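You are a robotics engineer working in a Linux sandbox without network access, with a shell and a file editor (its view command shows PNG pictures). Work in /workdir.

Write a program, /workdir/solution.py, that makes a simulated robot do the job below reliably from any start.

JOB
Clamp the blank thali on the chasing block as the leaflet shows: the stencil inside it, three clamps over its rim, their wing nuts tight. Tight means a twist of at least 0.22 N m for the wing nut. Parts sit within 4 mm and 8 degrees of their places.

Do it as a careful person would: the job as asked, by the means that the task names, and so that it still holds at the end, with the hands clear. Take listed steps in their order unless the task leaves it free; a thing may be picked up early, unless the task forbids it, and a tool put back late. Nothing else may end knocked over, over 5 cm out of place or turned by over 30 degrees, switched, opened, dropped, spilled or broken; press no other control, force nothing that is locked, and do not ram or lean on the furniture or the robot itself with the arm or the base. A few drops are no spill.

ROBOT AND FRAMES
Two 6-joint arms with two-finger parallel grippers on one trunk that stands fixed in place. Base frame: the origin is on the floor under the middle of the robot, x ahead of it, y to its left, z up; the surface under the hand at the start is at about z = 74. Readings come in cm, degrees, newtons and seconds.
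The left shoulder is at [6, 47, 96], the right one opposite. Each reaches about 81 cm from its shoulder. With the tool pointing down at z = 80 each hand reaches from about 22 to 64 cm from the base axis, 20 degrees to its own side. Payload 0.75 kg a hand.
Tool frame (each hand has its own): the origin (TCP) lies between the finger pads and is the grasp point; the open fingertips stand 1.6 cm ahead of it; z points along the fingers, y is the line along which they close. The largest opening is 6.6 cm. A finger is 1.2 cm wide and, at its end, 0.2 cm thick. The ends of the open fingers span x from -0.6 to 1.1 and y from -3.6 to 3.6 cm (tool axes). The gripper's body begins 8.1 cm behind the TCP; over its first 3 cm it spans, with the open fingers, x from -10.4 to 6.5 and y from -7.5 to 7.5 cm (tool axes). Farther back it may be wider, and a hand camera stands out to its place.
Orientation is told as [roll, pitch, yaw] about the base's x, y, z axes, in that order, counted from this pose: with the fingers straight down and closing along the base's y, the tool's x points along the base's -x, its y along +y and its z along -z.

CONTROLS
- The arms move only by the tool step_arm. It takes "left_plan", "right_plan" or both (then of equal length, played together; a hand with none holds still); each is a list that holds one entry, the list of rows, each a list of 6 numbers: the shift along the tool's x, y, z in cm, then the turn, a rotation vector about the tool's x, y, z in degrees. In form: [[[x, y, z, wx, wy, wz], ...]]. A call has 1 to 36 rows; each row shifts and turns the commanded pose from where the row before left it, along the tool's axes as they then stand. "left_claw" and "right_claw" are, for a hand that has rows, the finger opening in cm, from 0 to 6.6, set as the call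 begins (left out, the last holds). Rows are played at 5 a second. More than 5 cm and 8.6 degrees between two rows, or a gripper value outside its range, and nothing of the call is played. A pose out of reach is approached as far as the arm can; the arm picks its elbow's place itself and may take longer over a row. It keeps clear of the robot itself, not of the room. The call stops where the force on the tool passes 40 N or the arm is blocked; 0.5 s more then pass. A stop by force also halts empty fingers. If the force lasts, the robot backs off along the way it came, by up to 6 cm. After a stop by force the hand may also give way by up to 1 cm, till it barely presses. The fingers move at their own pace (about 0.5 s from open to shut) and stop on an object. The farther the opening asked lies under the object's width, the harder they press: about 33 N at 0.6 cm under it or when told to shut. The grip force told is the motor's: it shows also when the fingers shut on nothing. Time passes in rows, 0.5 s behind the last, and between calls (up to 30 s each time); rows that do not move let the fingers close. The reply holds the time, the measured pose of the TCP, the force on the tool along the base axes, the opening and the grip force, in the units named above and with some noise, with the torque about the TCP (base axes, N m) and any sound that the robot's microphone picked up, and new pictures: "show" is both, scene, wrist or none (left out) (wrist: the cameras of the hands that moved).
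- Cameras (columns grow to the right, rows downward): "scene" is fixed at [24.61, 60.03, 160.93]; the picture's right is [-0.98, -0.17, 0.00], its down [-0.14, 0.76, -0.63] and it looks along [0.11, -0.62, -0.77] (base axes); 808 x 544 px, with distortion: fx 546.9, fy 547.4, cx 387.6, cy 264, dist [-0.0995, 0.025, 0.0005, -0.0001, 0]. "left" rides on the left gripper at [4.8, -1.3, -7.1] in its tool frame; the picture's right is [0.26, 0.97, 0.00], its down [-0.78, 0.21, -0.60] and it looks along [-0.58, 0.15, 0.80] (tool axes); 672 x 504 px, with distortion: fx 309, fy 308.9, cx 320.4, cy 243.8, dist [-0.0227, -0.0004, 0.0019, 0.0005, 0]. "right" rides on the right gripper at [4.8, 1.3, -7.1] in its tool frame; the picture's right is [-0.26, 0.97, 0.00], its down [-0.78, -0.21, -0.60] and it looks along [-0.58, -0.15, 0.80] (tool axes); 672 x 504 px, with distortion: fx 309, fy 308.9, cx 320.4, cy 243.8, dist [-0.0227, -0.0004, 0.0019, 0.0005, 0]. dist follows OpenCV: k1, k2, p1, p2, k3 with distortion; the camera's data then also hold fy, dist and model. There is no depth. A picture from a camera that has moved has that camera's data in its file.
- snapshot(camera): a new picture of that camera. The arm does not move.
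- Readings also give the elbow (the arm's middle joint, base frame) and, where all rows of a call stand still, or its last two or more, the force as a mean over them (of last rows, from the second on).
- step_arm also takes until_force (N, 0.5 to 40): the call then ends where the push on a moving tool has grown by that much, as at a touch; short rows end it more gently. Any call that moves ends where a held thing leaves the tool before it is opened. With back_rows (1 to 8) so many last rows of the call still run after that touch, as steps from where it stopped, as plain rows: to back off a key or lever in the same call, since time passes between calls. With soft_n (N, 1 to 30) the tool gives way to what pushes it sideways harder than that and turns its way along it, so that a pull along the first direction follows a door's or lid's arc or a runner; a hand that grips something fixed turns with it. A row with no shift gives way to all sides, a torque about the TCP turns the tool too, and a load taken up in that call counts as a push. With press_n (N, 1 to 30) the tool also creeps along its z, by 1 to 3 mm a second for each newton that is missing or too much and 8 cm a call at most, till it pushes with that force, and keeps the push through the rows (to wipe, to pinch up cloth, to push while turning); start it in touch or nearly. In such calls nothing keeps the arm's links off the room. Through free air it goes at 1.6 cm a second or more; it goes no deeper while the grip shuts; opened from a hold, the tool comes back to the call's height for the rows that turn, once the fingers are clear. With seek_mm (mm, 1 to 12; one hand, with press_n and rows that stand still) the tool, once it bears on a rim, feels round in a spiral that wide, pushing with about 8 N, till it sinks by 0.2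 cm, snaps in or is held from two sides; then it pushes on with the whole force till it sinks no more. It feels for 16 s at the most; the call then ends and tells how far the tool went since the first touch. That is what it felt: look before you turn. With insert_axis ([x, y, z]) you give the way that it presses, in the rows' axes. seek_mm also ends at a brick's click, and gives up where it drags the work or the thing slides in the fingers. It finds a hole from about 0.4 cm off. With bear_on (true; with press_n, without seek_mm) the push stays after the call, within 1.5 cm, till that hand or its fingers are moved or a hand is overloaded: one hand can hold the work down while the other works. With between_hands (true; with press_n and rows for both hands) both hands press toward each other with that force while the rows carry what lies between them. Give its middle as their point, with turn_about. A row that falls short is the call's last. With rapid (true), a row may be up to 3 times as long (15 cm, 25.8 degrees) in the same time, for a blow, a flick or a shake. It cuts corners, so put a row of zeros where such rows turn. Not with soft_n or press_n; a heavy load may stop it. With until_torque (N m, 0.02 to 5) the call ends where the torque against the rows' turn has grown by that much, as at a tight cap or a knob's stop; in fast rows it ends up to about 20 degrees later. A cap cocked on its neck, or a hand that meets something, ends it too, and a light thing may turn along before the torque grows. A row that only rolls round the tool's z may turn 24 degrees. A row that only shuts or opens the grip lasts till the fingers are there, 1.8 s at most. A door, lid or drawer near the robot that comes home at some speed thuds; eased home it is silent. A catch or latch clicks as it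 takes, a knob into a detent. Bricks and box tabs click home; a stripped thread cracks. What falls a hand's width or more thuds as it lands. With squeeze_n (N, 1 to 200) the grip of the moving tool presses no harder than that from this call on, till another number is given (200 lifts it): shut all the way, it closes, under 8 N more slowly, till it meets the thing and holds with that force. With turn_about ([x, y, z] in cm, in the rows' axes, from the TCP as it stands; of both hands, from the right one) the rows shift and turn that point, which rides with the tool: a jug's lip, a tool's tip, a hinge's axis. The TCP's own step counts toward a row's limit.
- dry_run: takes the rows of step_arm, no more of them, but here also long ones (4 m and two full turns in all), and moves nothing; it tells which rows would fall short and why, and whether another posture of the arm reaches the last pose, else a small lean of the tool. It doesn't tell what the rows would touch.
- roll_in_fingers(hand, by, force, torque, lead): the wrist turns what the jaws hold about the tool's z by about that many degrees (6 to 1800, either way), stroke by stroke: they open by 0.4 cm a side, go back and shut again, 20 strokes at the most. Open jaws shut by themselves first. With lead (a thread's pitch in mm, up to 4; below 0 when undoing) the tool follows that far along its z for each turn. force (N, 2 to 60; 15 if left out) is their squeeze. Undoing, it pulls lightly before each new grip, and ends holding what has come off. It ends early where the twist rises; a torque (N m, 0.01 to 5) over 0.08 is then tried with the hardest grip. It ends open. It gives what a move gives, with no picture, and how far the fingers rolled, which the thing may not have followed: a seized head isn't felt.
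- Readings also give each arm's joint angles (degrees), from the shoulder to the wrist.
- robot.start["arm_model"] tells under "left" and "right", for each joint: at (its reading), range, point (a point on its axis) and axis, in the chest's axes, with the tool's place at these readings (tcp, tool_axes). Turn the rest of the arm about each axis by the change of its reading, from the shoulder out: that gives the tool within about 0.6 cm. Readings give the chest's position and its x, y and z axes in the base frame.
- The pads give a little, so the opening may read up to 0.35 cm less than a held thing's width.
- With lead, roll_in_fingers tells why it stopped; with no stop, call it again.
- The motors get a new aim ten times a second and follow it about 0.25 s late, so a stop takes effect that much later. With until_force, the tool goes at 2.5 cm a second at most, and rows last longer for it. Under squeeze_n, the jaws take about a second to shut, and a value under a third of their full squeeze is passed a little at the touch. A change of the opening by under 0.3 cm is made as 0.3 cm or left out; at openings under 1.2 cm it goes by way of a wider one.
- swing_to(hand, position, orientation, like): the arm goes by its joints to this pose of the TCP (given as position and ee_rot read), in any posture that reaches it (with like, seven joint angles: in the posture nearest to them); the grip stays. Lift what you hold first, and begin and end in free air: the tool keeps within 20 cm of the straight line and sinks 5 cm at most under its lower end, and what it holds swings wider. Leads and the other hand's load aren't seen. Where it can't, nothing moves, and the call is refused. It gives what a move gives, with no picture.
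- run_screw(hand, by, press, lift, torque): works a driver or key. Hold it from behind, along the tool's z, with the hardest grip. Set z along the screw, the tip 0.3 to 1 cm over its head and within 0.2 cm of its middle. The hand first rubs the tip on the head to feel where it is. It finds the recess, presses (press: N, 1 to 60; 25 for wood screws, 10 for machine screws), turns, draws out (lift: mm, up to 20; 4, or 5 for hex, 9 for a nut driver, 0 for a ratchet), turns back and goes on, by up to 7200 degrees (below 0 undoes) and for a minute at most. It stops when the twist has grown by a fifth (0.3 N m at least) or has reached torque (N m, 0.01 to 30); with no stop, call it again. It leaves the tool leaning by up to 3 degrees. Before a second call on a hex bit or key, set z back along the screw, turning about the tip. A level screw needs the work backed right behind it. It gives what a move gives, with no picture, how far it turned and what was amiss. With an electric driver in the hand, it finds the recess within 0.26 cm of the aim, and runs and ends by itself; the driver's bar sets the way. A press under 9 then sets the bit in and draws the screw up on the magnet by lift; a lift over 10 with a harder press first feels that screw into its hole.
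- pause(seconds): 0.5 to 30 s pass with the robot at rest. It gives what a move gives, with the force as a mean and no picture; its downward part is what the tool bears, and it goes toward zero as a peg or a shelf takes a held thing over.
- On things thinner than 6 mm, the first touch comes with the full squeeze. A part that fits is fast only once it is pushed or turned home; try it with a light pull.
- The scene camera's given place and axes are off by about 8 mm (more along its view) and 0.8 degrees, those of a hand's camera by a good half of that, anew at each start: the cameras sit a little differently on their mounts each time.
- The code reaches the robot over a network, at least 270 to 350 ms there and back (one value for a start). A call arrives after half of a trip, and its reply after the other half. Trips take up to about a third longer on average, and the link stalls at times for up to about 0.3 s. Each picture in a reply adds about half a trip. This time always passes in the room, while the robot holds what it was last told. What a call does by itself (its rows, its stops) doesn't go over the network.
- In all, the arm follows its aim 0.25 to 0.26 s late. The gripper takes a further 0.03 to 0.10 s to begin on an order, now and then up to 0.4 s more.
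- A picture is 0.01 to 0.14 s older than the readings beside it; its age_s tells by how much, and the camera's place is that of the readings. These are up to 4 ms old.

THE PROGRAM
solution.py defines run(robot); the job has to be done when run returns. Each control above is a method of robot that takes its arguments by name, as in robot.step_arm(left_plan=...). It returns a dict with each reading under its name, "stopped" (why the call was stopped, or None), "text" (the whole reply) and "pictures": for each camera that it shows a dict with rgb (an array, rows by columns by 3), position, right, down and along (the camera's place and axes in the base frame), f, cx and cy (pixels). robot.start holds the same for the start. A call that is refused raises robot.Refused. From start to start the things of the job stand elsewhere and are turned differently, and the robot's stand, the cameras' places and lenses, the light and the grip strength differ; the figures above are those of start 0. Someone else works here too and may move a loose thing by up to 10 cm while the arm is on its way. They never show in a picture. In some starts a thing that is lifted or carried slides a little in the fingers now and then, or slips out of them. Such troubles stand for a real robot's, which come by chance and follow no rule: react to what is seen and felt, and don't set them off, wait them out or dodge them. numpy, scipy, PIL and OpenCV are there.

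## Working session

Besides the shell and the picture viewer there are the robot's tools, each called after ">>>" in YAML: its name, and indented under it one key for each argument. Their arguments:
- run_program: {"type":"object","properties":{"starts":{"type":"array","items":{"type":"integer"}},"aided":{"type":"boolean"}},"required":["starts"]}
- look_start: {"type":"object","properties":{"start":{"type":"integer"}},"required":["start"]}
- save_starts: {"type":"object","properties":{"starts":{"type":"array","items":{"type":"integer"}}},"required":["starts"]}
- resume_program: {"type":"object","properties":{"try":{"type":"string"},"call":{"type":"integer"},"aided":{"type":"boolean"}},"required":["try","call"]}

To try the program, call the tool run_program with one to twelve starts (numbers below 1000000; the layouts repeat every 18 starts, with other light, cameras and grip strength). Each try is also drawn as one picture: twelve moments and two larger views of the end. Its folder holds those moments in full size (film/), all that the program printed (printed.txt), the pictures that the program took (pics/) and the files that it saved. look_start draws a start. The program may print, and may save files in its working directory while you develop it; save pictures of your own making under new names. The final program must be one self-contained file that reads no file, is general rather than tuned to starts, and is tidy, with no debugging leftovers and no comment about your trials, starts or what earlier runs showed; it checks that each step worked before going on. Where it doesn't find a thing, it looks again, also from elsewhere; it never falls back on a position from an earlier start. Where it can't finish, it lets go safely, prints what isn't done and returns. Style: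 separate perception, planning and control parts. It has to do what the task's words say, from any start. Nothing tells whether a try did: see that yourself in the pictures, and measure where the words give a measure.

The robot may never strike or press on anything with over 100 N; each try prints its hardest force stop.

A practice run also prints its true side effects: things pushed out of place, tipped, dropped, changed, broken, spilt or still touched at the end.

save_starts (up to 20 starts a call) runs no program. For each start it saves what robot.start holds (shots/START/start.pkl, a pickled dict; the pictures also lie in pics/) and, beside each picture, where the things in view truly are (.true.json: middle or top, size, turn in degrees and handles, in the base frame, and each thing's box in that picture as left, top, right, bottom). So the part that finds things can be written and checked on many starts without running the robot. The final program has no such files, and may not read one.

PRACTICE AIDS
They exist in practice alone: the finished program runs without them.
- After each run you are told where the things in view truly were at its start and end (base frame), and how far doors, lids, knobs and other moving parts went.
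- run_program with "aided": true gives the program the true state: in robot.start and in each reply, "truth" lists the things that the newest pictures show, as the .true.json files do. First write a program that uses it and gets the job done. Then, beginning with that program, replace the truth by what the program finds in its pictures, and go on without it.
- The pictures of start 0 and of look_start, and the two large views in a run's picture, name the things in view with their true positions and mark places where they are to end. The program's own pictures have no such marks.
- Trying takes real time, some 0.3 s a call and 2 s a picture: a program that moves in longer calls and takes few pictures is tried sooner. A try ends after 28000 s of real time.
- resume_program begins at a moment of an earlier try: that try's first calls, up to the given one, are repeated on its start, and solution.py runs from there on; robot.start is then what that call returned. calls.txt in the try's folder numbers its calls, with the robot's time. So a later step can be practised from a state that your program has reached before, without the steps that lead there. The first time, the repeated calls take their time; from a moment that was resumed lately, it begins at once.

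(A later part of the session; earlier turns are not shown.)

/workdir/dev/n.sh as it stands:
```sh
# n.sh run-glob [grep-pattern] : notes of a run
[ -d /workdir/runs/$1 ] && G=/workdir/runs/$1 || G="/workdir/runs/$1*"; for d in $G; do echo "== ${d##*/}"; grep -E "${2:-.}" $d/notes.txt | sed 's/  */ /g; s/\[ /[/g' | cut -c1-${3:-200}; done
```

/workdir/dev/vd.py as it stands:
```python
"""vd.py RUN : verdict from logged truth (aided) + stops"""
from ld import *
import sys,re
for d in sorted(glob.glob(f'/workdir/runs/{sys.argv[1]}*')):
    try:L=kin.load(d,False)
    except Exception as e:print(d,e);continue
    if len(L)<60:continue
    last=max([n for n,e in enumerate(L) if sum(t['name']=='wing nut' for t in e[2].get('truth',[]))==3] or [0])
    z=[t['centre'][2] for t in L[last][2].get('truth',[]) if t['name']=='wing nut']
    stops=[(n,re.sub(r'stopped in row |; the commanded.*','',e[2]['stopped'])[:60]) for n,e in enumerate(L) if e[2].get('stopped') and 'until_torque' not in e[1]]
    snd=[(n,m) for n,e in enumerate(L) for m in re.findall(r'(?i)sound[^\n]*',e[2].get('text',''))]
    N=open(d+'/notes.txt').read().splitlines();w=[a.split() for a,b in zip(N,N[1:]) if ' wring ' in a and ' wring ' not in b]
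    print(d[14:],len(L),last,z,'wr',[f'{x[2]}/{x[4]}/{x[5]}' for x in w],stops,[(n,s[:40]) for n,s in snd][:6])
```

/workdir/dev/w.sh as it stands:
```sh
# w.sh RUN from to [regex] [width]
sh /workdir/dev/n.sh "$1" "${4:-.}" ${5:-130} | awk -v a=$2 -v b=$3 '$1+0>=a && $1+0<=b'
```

>>> run_program:
  starts: [138,156,167,153,154,158,160,163,168]
  aided: true

```text
start 138: the program ran to its end; ended at 1958 s after 813 calls; force stops 0; side effects: none; picture: runs/032_start138/film.png
truly, at the start (base frame, cm): chasing block middle [57.1, -0.4, 79.9], turned -90.0 degrees; blank brass thali middle [62.6, 28.8, 76.2], turned 79.0 degrees; leaf stencil middle [63.2, -34.4, 76.9], turned 166.0 degrees; step clamp middle [39.1, 0.8, 74.6], turned -67.0 degrees; step clamp middle [39.6, -27.5, 75.2], turned -18.0 degrees; step clamp middle [42.3, -37.0, 74.6], turned 146.0 degrees; wing nut middle [43.6, 31.6, 76.0], turned 134.0 degrees; wing nut middle [44.6, 24.2, 76.0], turned 27.0 degrees; wing nut middle [40.7, 16.7, 75.0], turned 61.0 degrees; chasing set board middle [56.6, -0.4, 76.2], turned -90.0 degrees
truly, at the end (base frame, cm): chasing block middle [55.6, -0.3, 79.9], turned -90.0 degrees; blank brass thali middle [55.8, -0.3, 81.0], turned 30.0 degrees; leaf stencil middle [55.6, -0.4, 82.0], turned 150.0 degrees; step clamp middle [50.5, 8.6, 81.3], turned 122.0 degrees; step clamp middle [50.5, -9.3, 81.3], turned -123.0 degrees; step clamp middle [65.9, -0.3, 81.3], turned 1.0 degrees; wing nut middle [65.9, -0.3, 84.1], turned -98.0 degrees; wing nut middle [50.4, 8.6, 84.1], turned -26.0 degrees; wing nut middle [50.4, -9.2, 84.1], turned -30.0 degrees
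813 END [] 142

start 156: the program ran to its end; ended at 2605 s after 969 calls; force stops 0; side effects: none; picture: runs/032_start156/film.png
truly, at the start (base frame, cm): chasing block middle [57.1, -0.4, 79.9], turned -90.0 degrees; blank brass thali middle [62.6, 28.8, 76.2], turned 79.0 degrees; leaf stencil middle [63.2, -34.4, 76.9], turned 166.0 degrees; step clamp middle [39.1, 0.8, 74.6], turned -67.0 degrees; step clamp middle [39.6, -27.5, 75.2], turned -18.0 degrees; step clamp middle [42.3, -37.0, 74.6], turned 146.0 degrees; wing nut middle [43.6, 31.6, 76.0], turned 134.0 degrees; wing nut middle [44.6, 24.2, 76.0], turned 27.0 degrees; wing nut middle [40.7, 16.7, 75.0], turned 61.0 degrees; chasing set board middle [56.6, -0.4, 76.2], turned -90.0 degrees
truly, at the end (base frame, cm): chasing block middle [55.5, -0.5, 79.9], turned -90.0 degrees; blank brass thali middle [55.5, -0.5, 81.0], turned 23.0 degrees; leaf stencil middle [55.5, -0.3, 82.0], turned 150.0 degrees; step clamp middle [65.8, -0.6, 81.3], turned -1.0 degrees; step clamp middle [50.3, -9.4, 81.3], turned -123.0 degrees; step clamp middle [50.4, 8.5, 81.3], turned 122.0 degrees; wing nut middle [50.4, 8.5, 84.1], turned -31.0 degrees; wing nut middle [65.8, -0.6, 84.1], turned 135.0 degrees; wing nut middle [50.2, -9.4, 84.1], turned -41.0 degrees
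969 END [] 303

start 167: the program ran to its end; ended at 1644 s after 684 calls; force stops 0; side effects: none; picture: runs/032_start167/film.png
truly, at the start (base frame, cm): chasing block middle [51.0, -3.8, 79.9], turned -92.0 degrees; blank brass thali middle [59.1, 26.0, 76.2], turned -94.0 degrees; leaf stencil middle [59.5, -36.8, 76.9], turned -95.0 degrees; step clamp middle [44.0, -20.4, 75.8], turned -82.0 degrees; step clamp middle [33.9, -28.8, 75.2], turned -65.0 degrees; step clamp middle [38.2, -40.4, 75.1], turned -164.0 degrees; wing nut middle [43.0, 14.8, 76.0], turned 113.0 degrees; wing nut middle [42.6, 24.1, 76.0], turned -19.0 degrees; wing nut middle [37.2, 14.9, 75.9], turned -94.0 degrees; chasing set board middle [50.5, -3.7, 76.2], turned -92.0 degrees
truly, at the end (base frame, cm): chasing block middle [51.3, -3.8, 79.9], turned -87.0 degrees; blank brass thali middle [51.3, -3.7, 81.0], turned -111.0 degrees; leaf stencil middle [51.4, -3.6, 82.0], turned -26.0 degrees; step clamp middle [45.7, 4.9, 81.3], turned 124.0 degrees; step clamp middle [61.6, -3.2, 81.3], turned 4.0 degrees; step clamp middle [46.6, -13.0, 81.3], turned -118.0 degrees; wing nut middle [46.6, -13.0, 84.1], turned 10.0 degrees; wing nut middle [45.7, 4.9, 84.1], turned -87.0 degrees; wing nut middle [61.6, -3.3, 84.1], turned -52.0 degrees
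684 END [] 113

start 153: the program ran to its end; ended at 1853 s after 742 calls; force stops 2, the hardest at 47 N; side effects: none; picture: runs/032_start153/film.png
truly, at the start (base frame, cm): chasing block middle [37.1, -5.4, 79.9], turned -90.0 degrees; blank brass thali middle [41.1, 20.1, 76.2], turned -90.0 degrees; leaf stencil middle [42.4, -30.4, 76.9], turned -90.0 degrees; step clamp middle [20.2, -23.0, 74.6], turned 91.0 degrees; step clamp middle [23.5, -30.9, 76.8], turned -136.0 degrees; step clamp middle [30.5, -34.3, 76.8], turned 54.0 degrees; wing nut middle [24.3, 29.6, 76.0], turned -46.0 degrees; wing nut middle [28.5, 23.9, 75.9], turned -22.0 degrees; wing nut middle [23.2, 18.7, 75.9], turned -156.0 degrees; chasing set board middle [36.6, -5.4, 76.2], turned -90.0 degrees; chasing block leaflet middle [64.7, -7.4, 87.3], turned -88.0 degrees
truly, at the end (base frame, cm): chasing block middle [37.2, -5.4, 79.9], turned -90.0 degrees; blank brass thali middle [37.4, -5.4, 81.0], turned -121.0 degrees; leaf stencil middle [37.3, -5.3, 82.0], turned -60.0 degrees; step clamp middle [47.6, -5.5, 81.3], turned -3.0 degrees; step clamp middle [32.0, -14.3, 81.3], turned -120.0 degrees; step clamp middle [32.2, 3.6, 81.3], turned 119.0 degrees; wing nut middle [32.2, 3.6, 84.1], turned 65.0 degrees; wing nut middle [47.5, -5.5, 84.1], turned -152.0 degrees; wing nut middle [32.0, -14.3, 84.1], turned -69.0 degrees; chasing set board middle [36.6, -5.4, 76.2], turned -90.0 degrees
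742 END [] 121

start 154: the program ran to its end; ended at 1509 s after 628 calls; force stops 0; side effects: none; picture: runs/032_start154/film.png
truly, at the start (base frame, cm): chasing block middle [42.1, -10.4, 79.9], turned -90.0 degrees; blank brass thali middle [50.4, 24.1, 76.2], turned -57.0 degrees; leaf stencil middle [51.6, -43.1, 76.9], turned 90.0 degrees; step clamp middle [23.4, -29.7, 75.0], turned 81.0 degrees; step clamp middle [30.8, -47.9, 75.0], turned -33.0 degrees; step clamp middle [27.8, -38.5, 75.8], turned -83.0 degrees; wing nut middle [24.4, 19.4, 74.7], turned -90.0 degrees; wing nut middle [34.9, 26.6, 75.0], turned 11.0 degrees; wing nut middle [33.7, 14.8, 76.0], turned -11.0 degrees; chasing set board middle [41.6, -10.4, 76.2], turned -90.0 degrees; chasing block leaflet middle [68.6, -10.4, 87.3], turned -90.0 degrees
truly, at the end (base frame, cm): chasing block middle [42.3, -10.5, 79.9], turned -108.0 degrees; blank brass thali middle [42.3, -10.5, 81.0], turned -123.0 degrees; leaf stencil middle [42.4, -10.5, 82.0], turned 102.0 degrees; step clamp middle [52.1, -13.7, 81.3], turned -18.0 degrees; step clamp middle [40.2, -0.4, 81.3], turned 106.0 degrees; step clamp middle [34.7, -17.4, 81.3], turned -137.0 degrees; wing nut middle [40.1, -0.4, 84.1], turned -136.0 degrees; wing nut middle [34.6, -17.4, 84.1], turned -72.0 degrees; wing nut middle [52.1, -13.6, 84.1], turned -9.0 degrees; chasing set board middle [41.6, -10.4, 76.2], turned -90.0 degrees
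628 END [] 87

start 158: the program ran to its end; ended at 1746 s after 724 calls; force stops 3, the hardest at 40 N; side effects: none; picture: runs/032_start158/film.png
truly, at the start (base frame, cm): chasing block middle [42.3, -6.6, 79.9], turned -90.0 degrees; blank brass thali middle [45.3, 28.5, 76.2], turned -101.0 degrees; leaf stencil middle [47.5, -31.6, 76.9], turned -90.0 degrees; step clamp middle [24.9, -33.0, 75.0], turned -109.0 degrees; step clamp middle [32.1, -28.2, 76.8], turned 0.0 degrees; step clamp middle [36.4, -37.7, 75.8], turned -90.0 degrees; wing nut middle [24.8, 18.7, 75.2], turned 54.0 degrees; wing nut middle [29.3, 30.6, 75.0], turned -32.0 degrees; wing nut middle [25.2, 10.4, 74.8], turned 85.0 degrees; chasing set board middle [41.8, -6.6, 76.2], turned -90.0 degrees; chasing block leaflet middle [70.5, -2.1, 87.3], turned -90.0 degrees
truly, at the end (base frame, cm): chasing block middle [42.7, -6.7, 79.9], turned -90.0 degrees; blank brass thali middle [42.6, -6.5, 81.0], turned -113.0 degrees; leaf stencil middle [42.8, -6.6, 82.0], turned -61.0 degrees; step clamp middle [53.0, -6.7, 81.3], turned 1.0 degrees; step clamp middle [37.5, 2.2, 81.3], turned 120.0 degrees; step clamp middle [37.6, -15.6, 81.3], turned -122.0 degrees; wing nut middle [53.0, -6.7, 84.1], turned 33.0 degrees; wing nut middle [37.5, -15.6, 84.1], turned 31.0 degrees; wing nut middle [37.6, 2.3, 84.1], turned 79.0 degrees; chasing set board middle [41.8, -6.6, 76.2], turned -90.0 degrees
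724 END [] 103

start 160: the program ran to its end; ended at 2177 s after 853 calls; force stops 0; side effects: none; picture: runs/032_start160/film.png
truly, at the start (base frame, cm): chasing block middle [45.8, -0.2, 79.9], turned -91.0 degrees; blank brass thali middle [50.1, 25.2, 76.2], turned -91.0 degrees; leaf stencil middle [55.3, -33.6, 76.9], turned -175.0 degrees; step clamp middle [41.6, -17.4, 75.8], turned 23.0 degrees; step clamp middle [41.4, -30.8, 75.8], turned -11.0 degrees; step clamp middle [32.5, -33.7, 76.8], turned -89.0 degrees; wing nut middle [43.4, 37.5, 74.9], turned 71.0 degrees; wing nut middle [34.6, 18.1, 76.0], turned -90.0 degrees; wing nut middle [28.3, 16.4, 74.8], turned -112.0 degrees; chasing set board middle [45.3, -0.2, 76.2], turned -91.0 degrees
truly, at the end (base frame, cm): chasing block middle [46.2, -0.2, 79.9], turned -90.0 degrees; blank brass thali middle [46.3, -0.3, 81.0], turned -82.0 degrees; leaf stencil middle [46.2, -0.3, 82.0], turned -120.0 degrees; step clamp middle [56.5, -0.3, 81.3], turned 0.0 degrees; step clamp middle [41.0, 8.7, 81.3], turned 121.0 degrees; step clamp middle [41.0, -9.1, 81.3], turned -119.0 degrees; wing nut middle [41.0, -9.1, 84.1], turned -72.0 degrees; wing nut middle [56.5, -0.3, 84.1], turned 66.0 degrees; wing nut middle [41.1, 8.7, 84.1], turned -81.0 degrees
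853 END [] 189

start 163: the program ran to its end; ended at 318 s after 93 calls; force stops 0; side effects: none; picture: runs/032_start163/film.png
truly, at the start (base frame, cm): chasing block middle [41.6, -6.6, 79.9], turned -90.0 degrees; blank brass thali middle [45.3, 24.7, 76.2], turned 105.0 degrees; leaf stencil middle [50.6, -39.8, 76.9], turned 167.0 degrees; step clamp middle [25.3, -38.8, 75.2], turned -59.0 degrees; step clamp middle [37.1, -25.7, 75.8], turned 122.0 degrees; step clamp middle [37.3, -33.2, 75.8], turned -74.0 degrees; wing nut middle [41.2, 11.3, 76.0], turned 1.0 degrees; wing nut middle [26.0, 31.2, 74.8], turned 156.0 degrees; wing nut middle [29.6, 19.9, 76.0], turned -92.0 degrees; chasing set board middle [41.1, -6.6, 76.2], turned -90.0 degrees; chasing block leaflet middle [72.5, 2.4, 87.3], turned -103.0 degrees
truly, at the end (base frame, cm): chasing block middle [41.6, -6.6, 79.9], turned -90.0 degrees; blank brass thali middle [41.5, -6.6, 81.0], turned 54.0 degrees; leaf stencil middle [50.6, -39.8, 76.9], turned 167.0 degrees; step clamp middle [25.3, -38.8, 75.2], turned -59.0 degrees; step clamp middle [37.1, -25.7, 75.8], turned 122.0 degrees; step clamp middle [37.3, -33.2, 75.8], turned -74.0 degrees; wing nut middle [41.2, 11.3, 76.0], turned 1.0 degrees; wing nut middle [26.0, 31.2, 74.8], turned 156.0 degrees; wing nut middle [29.6, 19.9, 76.0], turned -92.0 degrees; chasing set board middle [41.1, -6.6, 76.2], turned -90.0 degrees; chasing block leaflet middle [72.5, 2.4, 87.3], turned -103.0 degrees
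93 CRASH IndexError('arrays used as indices must be of integer (or boolean) type') [('run', 6), ('work', 1957), ('step', 1996), ('advance', 2085), ('plan_transfer', 1495), ('seat_choices', 1432)]

start 168: the program ran to its end; ended at 3075 s after 951 calls; force stops 0; side effects: none; picture: runs/032_start168/film.png
truly, at the start (base frame, cm): chasing block middle [47.1, -0.4, 79.9], turned -90.0 degrees; blank brass thali middle [51.5, 27.2, 76.2], turned 2.0 degrees; leaf stencil middle [52.0, -33.7, 76.9], turned 96.0 degrees; step clamp middle [30.3, 4.4, 75.0], turned 121.0 degrees; step clamp middle [32.0, -36.3, 74.8], turned -38.0 degrees; step clamp middle [31.6, -22.2, 75.1], turned -125.0 degrees; wing nut middle [35.9, 37.8, 74.7], turned 171.0 degrees; wing nut middle [29.9, 13.2, 74.9], turned -25.0 degrees; wing nut middle [29.9, -8.0, 74.9], turned 111.0 degrees; chasing set board middle [46.6, -0.4, 76.2], turned -90.0 degrees; chasing block leaflet middle [76.2, -0.4, 87.3], turned -95.0 degrees
truly, at the end (base frame, cm): chasing block middle [47.6, -0.4, 79.9], turned -90.0 degrees; blank brass thali middle [47.9, -0.4, 81.0], turned -82.0 degrees; leaf stencil middle [47.7, -0.4, 82.0], turned 180.0 degrees; step clamp middle [57.9, -0.6, 81.3], turned -1.0 degrees; step clamp middle [42.6, 8.6, 81.3], turned 119.0 degrees; step clamp middle [42.4, -9.3, 81.3], turned -120.0 degrees; wing nut middle [57.9, -0.5, 84.1], turned -137.0 degrees; wing nut middle [42.6, 8.5, 84.1], turned -87.0 degrees; wing nut middle [42.4, -9.3, 84.1], turned 32.0 degrees
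951 END [] 404
```

```bash
cd /workdir && sh dev/w.sh 032_start163 50 95 'PLAN|SEAT|TROUBLE|inspect|block|pre|CRASH' 170; for s in 168 156; do sh dev/n.sh 032_start$s 'PLAN|TROUBLE|REST' 160; done; cd dev;  python3 vd.py 032 | cut -c1-420
```

```text
52 inspect wing nut [29.5 20. 75.97] 0.56 [30.42 19.8 76.23] 94.55
53 inspect wing nut [29.5 20. 75.97] 0.58 [30.43 19.78 76.2 ] 93.93
53 PLAN thali left 0.23 seated True move [0. -0. 0.] at [44.86 24.67 76.44] 1.11 width 0.20 shown 1.00 leans 4.49 3.78
54 pre 0.82 55 [-0.01 0.02 -0.1 ]
59 block 0.46 24 [-0.01 -0.07 0.16 0.17 0.23 0. ]
65 block 0.60 10 [0.02 -0.06 0.09 -0.34 0.05 0. ]
69 block 0.62 19 [-0.27 -0.3 -0.18 -1.52 -1.38 -0. ]
73 block 0.70 19 [-0.18 -0.17 -0.08 -2.2 -1.48 -0. ]
77 TROUBLE Trouble('the arm cannot go straight there')
82 block 0.62 377 [0.02 0.01 0.02 0.1 0.09 0.07]
93 inspect thali [41.5 -6. 81.05] 0.96 [41.19 -6.65 80.12] 0.22
93 CRASH IndexError('arrays used as indices must be of integer (or boolean) type') [('run', 6), ('work', 1957), ('step', 1996), ('advance', 2085), ('plan_transfer', 1495)
== 032_start168
57 PLAN thali left 0.15 seated True move [-0. -0. 0.] at [51.57 27.29 76.5 ] 0.20 width 0.20 shown 1.00 leans 0.23 0.33
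59 TROUBLE Trouble('the thali is no longer there')
72 PLAN thali left 0.17 seated True move [0. 0. -0.] at [47.02 25.25 76.5 ] 0.30 width 0.20 shown 1.00 leans 0.10 0.22
98 PLAN stencil right 0.46 seated True move [0. 0. -0.] at [52.23 -33.63 77.17] 0.18 width 2.36 shown 1.00 leans 18.04 18.18
118 PLAN clamp right 1.06 seated True move [-0. -0. 0.] at [31.88 -22.12 75.3 ] 13.99 width 2.00 shown 0.69 leans 5.35 8.65
144 PLAN clamp right 2.59 seated True move [-0.07 -0.04 44.89] at [32.29 -36.21 74.97] 29.85 width 2.00 shown 0.67 leans 14.97 37.04
166 PLAN clamp right 1.34 seated True move [0. 0. 0.] at [32.29 -36.21 74.97] 29.85 width 2.00 shown 0.67 leans 14.97 37.04
195 PLAN clamp right 5.43 seated True move [0.11 0.13 -61.13] at [30.47 4.39 75.37] 89.12 width 5.30 shown 0.79 leans 35.97 53.15
212 PLAN clamp right 4.30 seated True move [0. 0. 0.] at [30.47 4.39 75.37] 89.12 width 5.30 shown 0.79 leans 35.97 53.15
239 PLAN wing nut left 5.17 seated True move [-0.41 -0.06 99.23] at [35.95 37.91 75.1 ] 114.42 width 3.80 shown 0.89 leans 42.21 72.21
255 PLAN wing nut left 4.99 seated True move [0. -0. 0.] at [35.95 37.91 75.1 ] 114.42 width 3.80 shown 0.89 leans 42.21 72.21
266 TROUBLE Trouble('stopped on the way: stopped in row 7 (left hand): the held thing left the tool; the commanded pose is now the measured one')
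279 PLAN wing nut left 3.92 seated True move [-0. 0. 0.] at [38.56 24.61 76.38] 95.58 width 1.07 shown 0.75 leans 43.13 54.89
409 PLAN wing nut left 7.47 seated False move [0. 0. 0.] at [30.02 13.25 75.26] 91.97 width 1.07 shown 0.80 leans 29.27 52.30
415 TROUBLE Trouble('the fingers miss the wing nut')
471 PLAN wing nut right 9.78 seated False move [0. -0. -0.] at [30.08 -7.92 75.29] 90.83 width 1.07 shown 0.77 leans 8.20 8.20
478 REST 7.89
537 PLAN wing nut right 4.05 seated True move [0.67 -0.02 -84.61] at [46.06 -32.6 76.42] 95.18 width 1.07 shown 0.82 leans 47.89 48.48
602 PLAN wing nut right 4.05 seated True move [-0. -0. 0.] at [46.06 -32.6 76.42] 95.18 width 1.07 shown 0.82 leans 47.89 48.48
783 TROUBLE Trouble('no wing nut within reach')
827 PLAN wing nut left 7.48 seated True move [0. -0. 0.] at [29.74 13.35 75.17] 97.34 width 3.99 shown 0.86 leans 43.48 59.99
== 032_start156
53 PLAN thali left 0.63 seated True move [-0. 0. -0.] at [62.67 28.73 75.97] 0.15 width 0.20 shown 1.00 leans 30.03 30.17
74 PLAN stencil right 1.19 seated True move [-0. 0. -0.] at [63.13 -34.61 76.64] 0.22 width 2.36 shown 1.00 leans 36.17 36.14
102 TROUBLE Trouble('the stencil does not sit on its seat')
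105 PLAN stencil right 1.15 seated True move [0. 0. -0.] at [56.94 -0.41 81.44] 5.87 width 2.36 shown 1.00 leans 36.93 39.83
133 PLAN clamp right 0.96 seated True move [0. 0. -0.] at [39.53 -27.63 75.16] 41.77 width 2.00 shown 0.73 leans 17.96 23.81
181 PLAN clamp right 1.89 seated True move [0.07 0.09 60.04] at [42.3 -37.11 74.56] 26.72 width 2.00 shown 0.73 leans 5.67 21.06
221 PLAN clamp right 0.53 seated True move [0. 0. -0.] at [42.3 -37.11 74.56] 26.72 width 2.00 shown 0.73 leans 5.67 21.06
266 PLAN clamp left 3.99 seated True move [0.5 0.14 44.27] at [39.17 0.59 74.51] 27.98 width 2.00 shown 0.56 leans 17.75 10.23
288 PLAN clamp left 1.74 seated True move [-0. 0. 0.] at [39.17 0.59 74.51] 27.98 width 2.00 shown 0.56 leans 5.76 22.23
315 PLAN wing nut left 2.87 seated True move [1.07 4.36 -21.8 ] at [43.68 31.43 75.88] 95.91 width 1.07 shown 0.73 leans 50.60 48.68
334 PLAN wing nut left 2.87 seated True move [0. 0. -0.] at [43.68 31.43 75.88] 95.91 width 1.07 shown 0.73 leans 50.60 48.68
336 TROUBLE Trouble('the wing nut is no longer there')
352 PLAN wing nut left 3.06 seated True move [0. 0. -0.] at [43.62 31.28 75.88] 96.03 width 1.07 shown 0.75 leans 51.20 48.54
353 TROUBLE Trouble('the wing nut is no longer there')
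366 PLAN wing nut left 4.27 seated True move [0. 0. -0.] at [43.64 31.29 75.89] 95.57 width 1.07 shown 0.80 leans 46.89 49.62
367 TROUBLE Trouble('the wing nut is no longer there')
380 PLAN wing nut left 4.46 seated True move [0. 0. 0.] at [43.63 31.29 75.88] 96.05 width 1.07 shown 0.75 leans 46.85 50.10
381 TROUBLE Trouble('the wing nut is no longer there')
394 PLAN wing nut left 5.77 seated False move [0. -0. 0.] at [44.68 24.08 75.9 ] 94.92 width 1.07 shown 0.80 leans 19.48 54.18
400 REST 4.83
410 PLAN wing nut left 0.41 seated True move [0. -0. 0.] at [51.1 30.33 76.26] 0.19 width 4.20 shown 0.86 leans 18.01 18.20
541 PLAN wing nut left 3.25 seated True move [0.02 -1.65 -85.37] at [43.65 31.26 75.88] 96.19 width 1.07 shown 0.73 leans 51.24 48.66
558 PLAN wing nut left 3.25 seated True move [0. 0. -0.] at [43.65 31.26 75.88] 96.19 width 1.07 shown 0.73 leans 51.24 48.66
560 TROUBLE Trouble('the wing nut is no longer there')
573 PLAN wing nut left 2.79 seated True move [-0. 0. 0.] at [43.62 31.4 75.89] 95.51 width 1.07 shown 0.75 leans 50.76 48.27
574 TROUBLE Trouble('the wing nut is no longer there')
587 PLAN wing nut left 4.33 seated True move [0. 0. -0.] at [43.63 31.39 75.89] 95.63 width 1.07 shown 0.73 leans 50.83 48.34
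588 TROUBLE Trouble('the wing nut is no longer there')
601 PLAN wing nut left 4.26 seated True move [0. 0. 0.] at [43.63 31.4 75.89] 95.56 width 1.07 shown 0.80 leans 46.60 49.77
602 TROUBLE Trouble('the wing nut is no longer there')
615 PLAN wing nut left 5.43 seated True move [0. 0. -0.] at [43.63 31.39 75.9 ] 95.37 width 1.07 shown 0.75 leans 50.94 48.07
616 TROUBLE Trouble('the wing nut is no longer there')
629 PLAN wing nut left 5.63 seated True move [0. 0. 0.] at [43.63 31.33 75.88] 96.04 width 1.07 shown 0.75 leans 46.88 50.07
630 TROUBLE Trouble('the wing nut is no longer there')
643 PLAN wing nut left 5.77 seated False move [0. 0. -0.] at [43.64 31.37 75.9 ] 95.00 width 1.07 shown 0.02 leans 35.56 51.86
651 REST 4.11
659 PLAN wing nut left 0.24 seated True move [0. 0. -0.] at [50.76 30.23 76.28] 0.80 width 4.20 shown 0.86 leans 11.84 11.05
798 PLAN wing nut left 9.52 seated False move [-0. 0. -0.] at [40.84 16.57 74.88] 86.79 width 1.20 shown 0.39 leans 12.04 12.04
805 REST 7.20
812 PLAN wing nut left 4.64 seated True move [-0. 0. -0.] at [50.27 31.75 75.88] 95.77 width 1.07 shown 0.73 leans 48.28 47.54
032_start138 814 813 [84.1, 84.1, 84.1] wr ['36/1.68/0.61', '44/1.68/0.65', '36/1.68/0.62'] [] []
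032_start153 743 742 [84.1, 84.1, 84.1] wr ['38/1.69/0.61', '34/1.58/0.66', '34/1.62/0.60'] [(176, '3 (left hand): the force on the tool passed its limit at 40 '), (236, '1 (right hand): the force on the tool passed its limit at 47')] []
032_start154 629 628 [84.1, 84.1, 84.1] wr ['44/1.60/0.68', '44/1.55/0.70', '28/1.60/0.66'] [] []
032_start156 970 969 [84.1, 84.1, 84.1] wr ['8/1.76/0.60', '48/1.63/0.66', '34/1.68/0.66'] [] []
032_start158 725 724 [84.1, 84.1, 84.1] wr ['42/1.69/0.62', '30/1.66/0.60', '40/1.62/0.61'] [(72, '1 (left hand): the force on the tool passed its limit at 40 '), (73, '7 (left hand): the held thing left the tool'), (114, '4 (right hand): the held thing left the tool'), (208, '3 (left hand): the force on the tool passed its limit at 40 '), (549, '1 (left hand): the force on the tool passed its limit at 40 ')] []
032_start160 854 853 [84.1, 84.1, 84.1] wr ['38/1.66/0.63', '32/1.66/0.61', '40/1.61/0.63'] [(89, '5 (left hand): the held thing left the tool')] []
032_start163 94 93 [76.0, 74.8, 76.0] wr [] [] []
032_start167 685 684 [84.1, 84.1, 84.1] wr ['28/1.62/0.61', '48/1.65/0.64', '32/1.68/0.63'] [] []
032_start168 952 951 [84.1, 84.1, 84.1] wr ['32/1.60/0.64', '38/1.57/0.64', '36/1.62/0.62'] [(266, '7 (left hand): the held thing left the tool')] []
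```

```bash
cd /workdir && sh dev/w.sh 032_start163 58 80 '' 150; echo; sh dev/w.sh 032_start156 334 395 'pre' 150; sh dev/w.sh 032_start156 558 645 'pre' 150; echo;  sh dev/w.sh 032_start168 409 472 '' 130; sh dev/w.sh 032_start168 735 830 'inspect' 130 | cut -c1-90 | head -20
```

```text
58 grip 0.70 25 0.26 [-0.02 -0.09 0.16 4.49 0.79 0.34]
58 mount 0.18 None
59 grip 0.61 28 0.33 [-0.16 0.07 -0.02 -6.38 -7.43 -1.67]
59 block 0.46 24 [-0.01 -0.07 0.16 0.17 0.23 0. ]
59 aim 0.45 24 [-0.06 -0.15 0.08] [0.18 0.11 6.76 -2.92 -8.87 -0.23]
65 grip 0.73 27 0.26 [-0.18 -0.01 1.06 1.03 -0.51 0.07]
65 block 0.60 10 [0.02 -0.06 0.09 -0.34 0.05 0. ]
65 aim 0.58 10 [-0.03 -0.11 0.04] [-0.17 -0.12 -0.07 -0.8 0.94 0.01]
69 grip 0.80 29 0.26 [0.01 -0.04 0.43 2.38 -3.31 -0.14]
69 block 0.62 19 [-0.27 -0.3 -0.18 -1.52 -1.38 -0. ]
69 aim 0.44 18 [-0.06 -0.16 0.04] [0.06 -0.26 0.79 -4.24 0.41 0.02]
73 grip 0.78 30 0.26 [-0.04 -0.05 0.16 0.03 0.31 0.52]
73 block 0.70 19 [-0.18 -0.17 -0.08 -2.2 -1.48 -0. ]
73 aim 0.57 16 [-0.1 -0.14 -0.01] [-0.06 0.06 1. 0.24 0.35 -0. ]
74 lower 0 [0.1 0.05 0.7 ] [0. 0.] 0.26
75 lower 0 [0. 0.01 0.57] [-0.07 -0.03] 0.26
76 lower 0 [-0.07 0.03 0.05] [-0.07 -0.04] 0.26
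77 TROUBLE Trouble('the arm cannot go straight there')

336 pre 0.00 0 [0. 0. -0.]
353 pre 0.15 7 [0.08 -1.05 0. ]
367 pre 0.03 24 [-0.01 -0.81 0. ]
381 pre 0.09 23 [-0.72 -0.5 -0. ]
395 pre 0.85 108 [-0.11 -0.26 0.09]
560 pre 0.15 13 [-0.94 -0.21 -0. ]
574 pre 0.12 27 [0.09 -1.13 0. ]
588 pre 0.12 20 [0.08 -1.11 -0. ]
602 pre 0.14 25 [0.19 -0.71 -0. ]
616 pre 0.12 8 [0. -0.97 -0. ]
630 pre 0.14 35 [0.17 -1.03 -0. ]
645 pre 0.78 152 [0.01 0.15 0.07]

409 PLAN wing nut left 7.47 seated False move [0. 0. 0.] at [30.02 13.25 75.26] 91.97 width 1.07 shown 0.80 leans 29.27 52.30
410 pre 0.71 154 [-0.38 -0.25 -0.14]
413 down [0.01 -0.07 0.02]
414 gap 0.00 1.07
415 TROUBLE Trouble('the fingers miss the wing nut')
419 block 0.78 381 [0.08 0.06 0.05 0.11 -0.26 0.08]
428 inspect wing nut [55.5 1.5 81.02] 0.29 [55.06 2.64 79.72] 6.75
431 inspect wing nut [55.25 -3.25 81.02] 0.24 [55.04 -2.28 79.78] 4.91
435 inspect wing nut [52. -7.5 81.02] 0.22 [50.83 -8.26 79.76] 5.46
438 inspect wing nut [53.5 4.75 81.02] 0.34 [53.5 5.16 79.58] 22.03
439 inspect wing nut [53.5 4.75 81.02] 0.30 [52.96 4.92 79.93] 4.20
440 inspect wing nut [53.5 4.75 81.02] 0.32 [53.37 5.07 79.85] 10.31
441 inspect wing nut [53.5 4.75 81.02] 0.30 [52.73 5.19 79.8 ] 0.70
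450 inspect wing nut [55.25 1.75 81.02] 0.24 [55.29 2.34 79.98] 58.62
453 inspect wing nut [55.25 -3.25 81.02] 0.31 [55.41 -0.65 79.78] 4.30
454 inspect wing nut [55.25 -3.25 81.02] 0.27 [55.19 -1.56 79.67] 6.96
457 inspect wing nut [51. 6.5 81.02] 0.36 [52.4 6.27 79.7 ] 12.03
458 inspect wing nut [51. 6.5 81.02] 0.35 [51.97 6.24 79.76] 26.34
459 inspect wing nut [51. 6.5 81.02] 0.26 [50.51 7.31 80.68] 76.74
462 inspect wing nut [53.25 5. 81.02] 0.36 [52.83 5.57 79.88] 28.49
463 inspect wing nut [53.25 5. 81.02] 0.31 [53.02 4.87 79.72] 4.07
464 inspect wing nut [53.25 5. 81.02] 0.31 [54.03 4.4 80.22] 51.19
465 inspect wing nut [53.25 5. 81.02] 0.31 [53.77 3.9 79.93] 4.97
468 inspect wing nut [37.88 -5.27 84.83] 0.10 [38.52 -4.39 85.68] 115.38
471 inspect wing nut [55.63 -6.91 84.83] 0.14 [53.32 -6.76 85.21] 98.57
471 PLAN wing nut right 9.78 seated False move [0. -0. -0.] at [30.08 -7.92 75.29] 90.83 width 1.07 shown 0.77 leans 8.20 8.20
472 pre 0.66 159 [-0.02 -0.16 -0.05]
747 inspect wing nut [56.25 -3. 81.05] 0.35 [54.26 -5.82 79.9 ] 32.47
748 inspect wing nut [56.25 -3. 81.05] 0.30 [56.53 -3.6 80.92] 123.78
749 inspect wing nut [56.25 -3. 81.05] 0.29 [57.25 -3.53 80. ] 72.87
752 inspect wing nut [56.25 1.75 81.05] 0.25 [56.76 0.97 82.17] 167.53
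755 inspect wing nut [55. -5.25 81.05] 0.27 [55.27 -3.66 80.28] 58.91
759 inspect wing nut [49.25 -8.75 81.05] 0.19 [47.72 -9.59 81.09] 48.69
768 inspect wing nut [56.25 1.75 81.05] 0.33 [57.04 1.67 80.34] 54.13
769 inspect wing nut [56.25 1.75 81.05] 0.32 [56.57 2.59 79.79] 38.41
770 inspect wing nut [56.25 1.75 81.05] 0.28 [55.41 4.17 80.5 ] 23.88
773 inspect wing nut [56.25 -2.75 81.05] 0.27 [56.06 -2.04 82.38] 153.48
776 inspect wing nut [55.25 4. 81.05] 0.29 [54.73 5.09 80.18] 17.72
779 inspect wing nut [55. -5. 81.05] 0.20 [55.47 -4.14 79.74] 2.99
783 inspect wing nut [42.79 8.52 84.85] 0.13 [42.22 6.87 83.19] 51.93
795 inspect wing nut [55.25 4.25 81.05] 0.36 [54.92 4.46 79.54] 5.69
796 inspect wing nut [55.25 4.25 81.05] 0.28 [55.42 3.61 79.72] 1.60
799 inspect wing nut [56. -3. 81.05] 0.34 [55.2 -5.53 79.34] 19.80
800 inspect wing nut [56. -3. 81.05] 0.27 [55.52 -4.82 79.61] 11.85
803 inspect wing nut [54.5 -5.75 81.05] 0.23 [56.32 -5.04 79.98] 62.11
807 inspect wing nut [50.25 -8.5 81.05] 0.21 [51.41 -7.92 79.58] 7.19
816 inspect wing nut [56.25 2.5 81.05] 0.38 [56.31 2.38 79.61] 20.66
```

```bash
cd /workdir && sh dev/w.sh 032_start153 222 242 '' 150; echo; sh dev/w.sh 032_start158 60 80 '' 150; echo;  sh dev/w.sh 032_start158 540 556 '' 130
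```

```text
230 inspect clamp [20.75 -24. 75.73] 0.84 [20.57 -22.17 73.18] 27.85
230 PLAN clamp right 9.41 seated True move [0. -0. 0.] at [20.61 -22.87 74.57] 27.85 width 5.30 shown 0.88 leans 28.35 5.16
232 pre 0.86 152 [-0.02 0.01 0.06]
236 down [0.12 -0.16 -0.06]
237 gap 5.22 5.30
238 grip 0.88 129 5.22 [-0.07 -0.18 0.06 1.48 -0.47 0.11]
238 mount 0.55 0
240 grip 0.77 128 5.22 [-0.04 -0. 0.05 -0.62 2.53 -0.25]
240 block 0.65 96 [-0.04 -0.09 0.07 -0.56 0.38 -0.28]
240 aim 0.64 96 [-0.03 -0.05 0.05] [0.03 -0.22 5.18 -2.67 0.06 0.63]

60 grip 0.76 26 0.22 [0.87 0.07 0.14 -7.67 4.16 -0.78]
60 mount inf None
60 REST 3.56
61 grip 0.76 26 0.22 [0. 0. -0.01 0. -0.25 -0.03]
67 inspect thali [42.65 23.28 77.68] 0.95 [42.44 23.25 75.3 ] 0.09
67 PLAN thali left 0.31 seated True move [0. 0. 0.] at [42.44 23.25 76. ] 0.09 width 0.20 shown 1.00 leans 11.95 11.97
68 pre 0.80 27 [-0.03 0.04 0.02]
71 down [0.21 0.02 0.03]
72 gap 0.25 0.20
73 grip 0.78 22 0.18 [-0.02 0.15 0.27 -4.38 -3.33 -1.17]
73 mount 0.27 None
74 grip 0.79 23 0.18 [-0.01 -0.01 -0.01 1.5 2.61 -0.26]
74 block 0.67 21 [-0. 0.04 0.02 0.66 0.45 0.93]
74 aim 0.65 21 [-0.01 0.02 0.04] [0.24 0.5 4.7 -1.4 0.22 0. ]
77 grip 0.77 22 0.18 [0.02 0. -0.08 -1.28 -1.28 -0.17]
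77 block 0.72 23 [-0.01 0.01 0.03 0.17 -0.09 -0.4 ]
77 aim 0.74 20 [-0.02 0.02 0.01] [0.02 0.05 1.22 1.98 0.41 -0.01]
78 lower 0 [-0.19 0.26 -0.06] [0. 0.] 0.18

542 PLAN wing nut left 6.49 seated True move [0. 0. -0.] at [29.96 30.07 74.86] 88.23 width 1.07 shown 0.75 leans 36.96 51.66
543 pre 0.68 97 [0.06 0.1 0.09]
548 down [-0.1 0.23 0.21]
549 gap 1.33 1.07
550 grip 0.33 14 1.33 [-1. 0.09 -0.37 13.59 -35.6 7.96]
550 TROUBLE Trouble('the wing nut is not well in the fingers')
```

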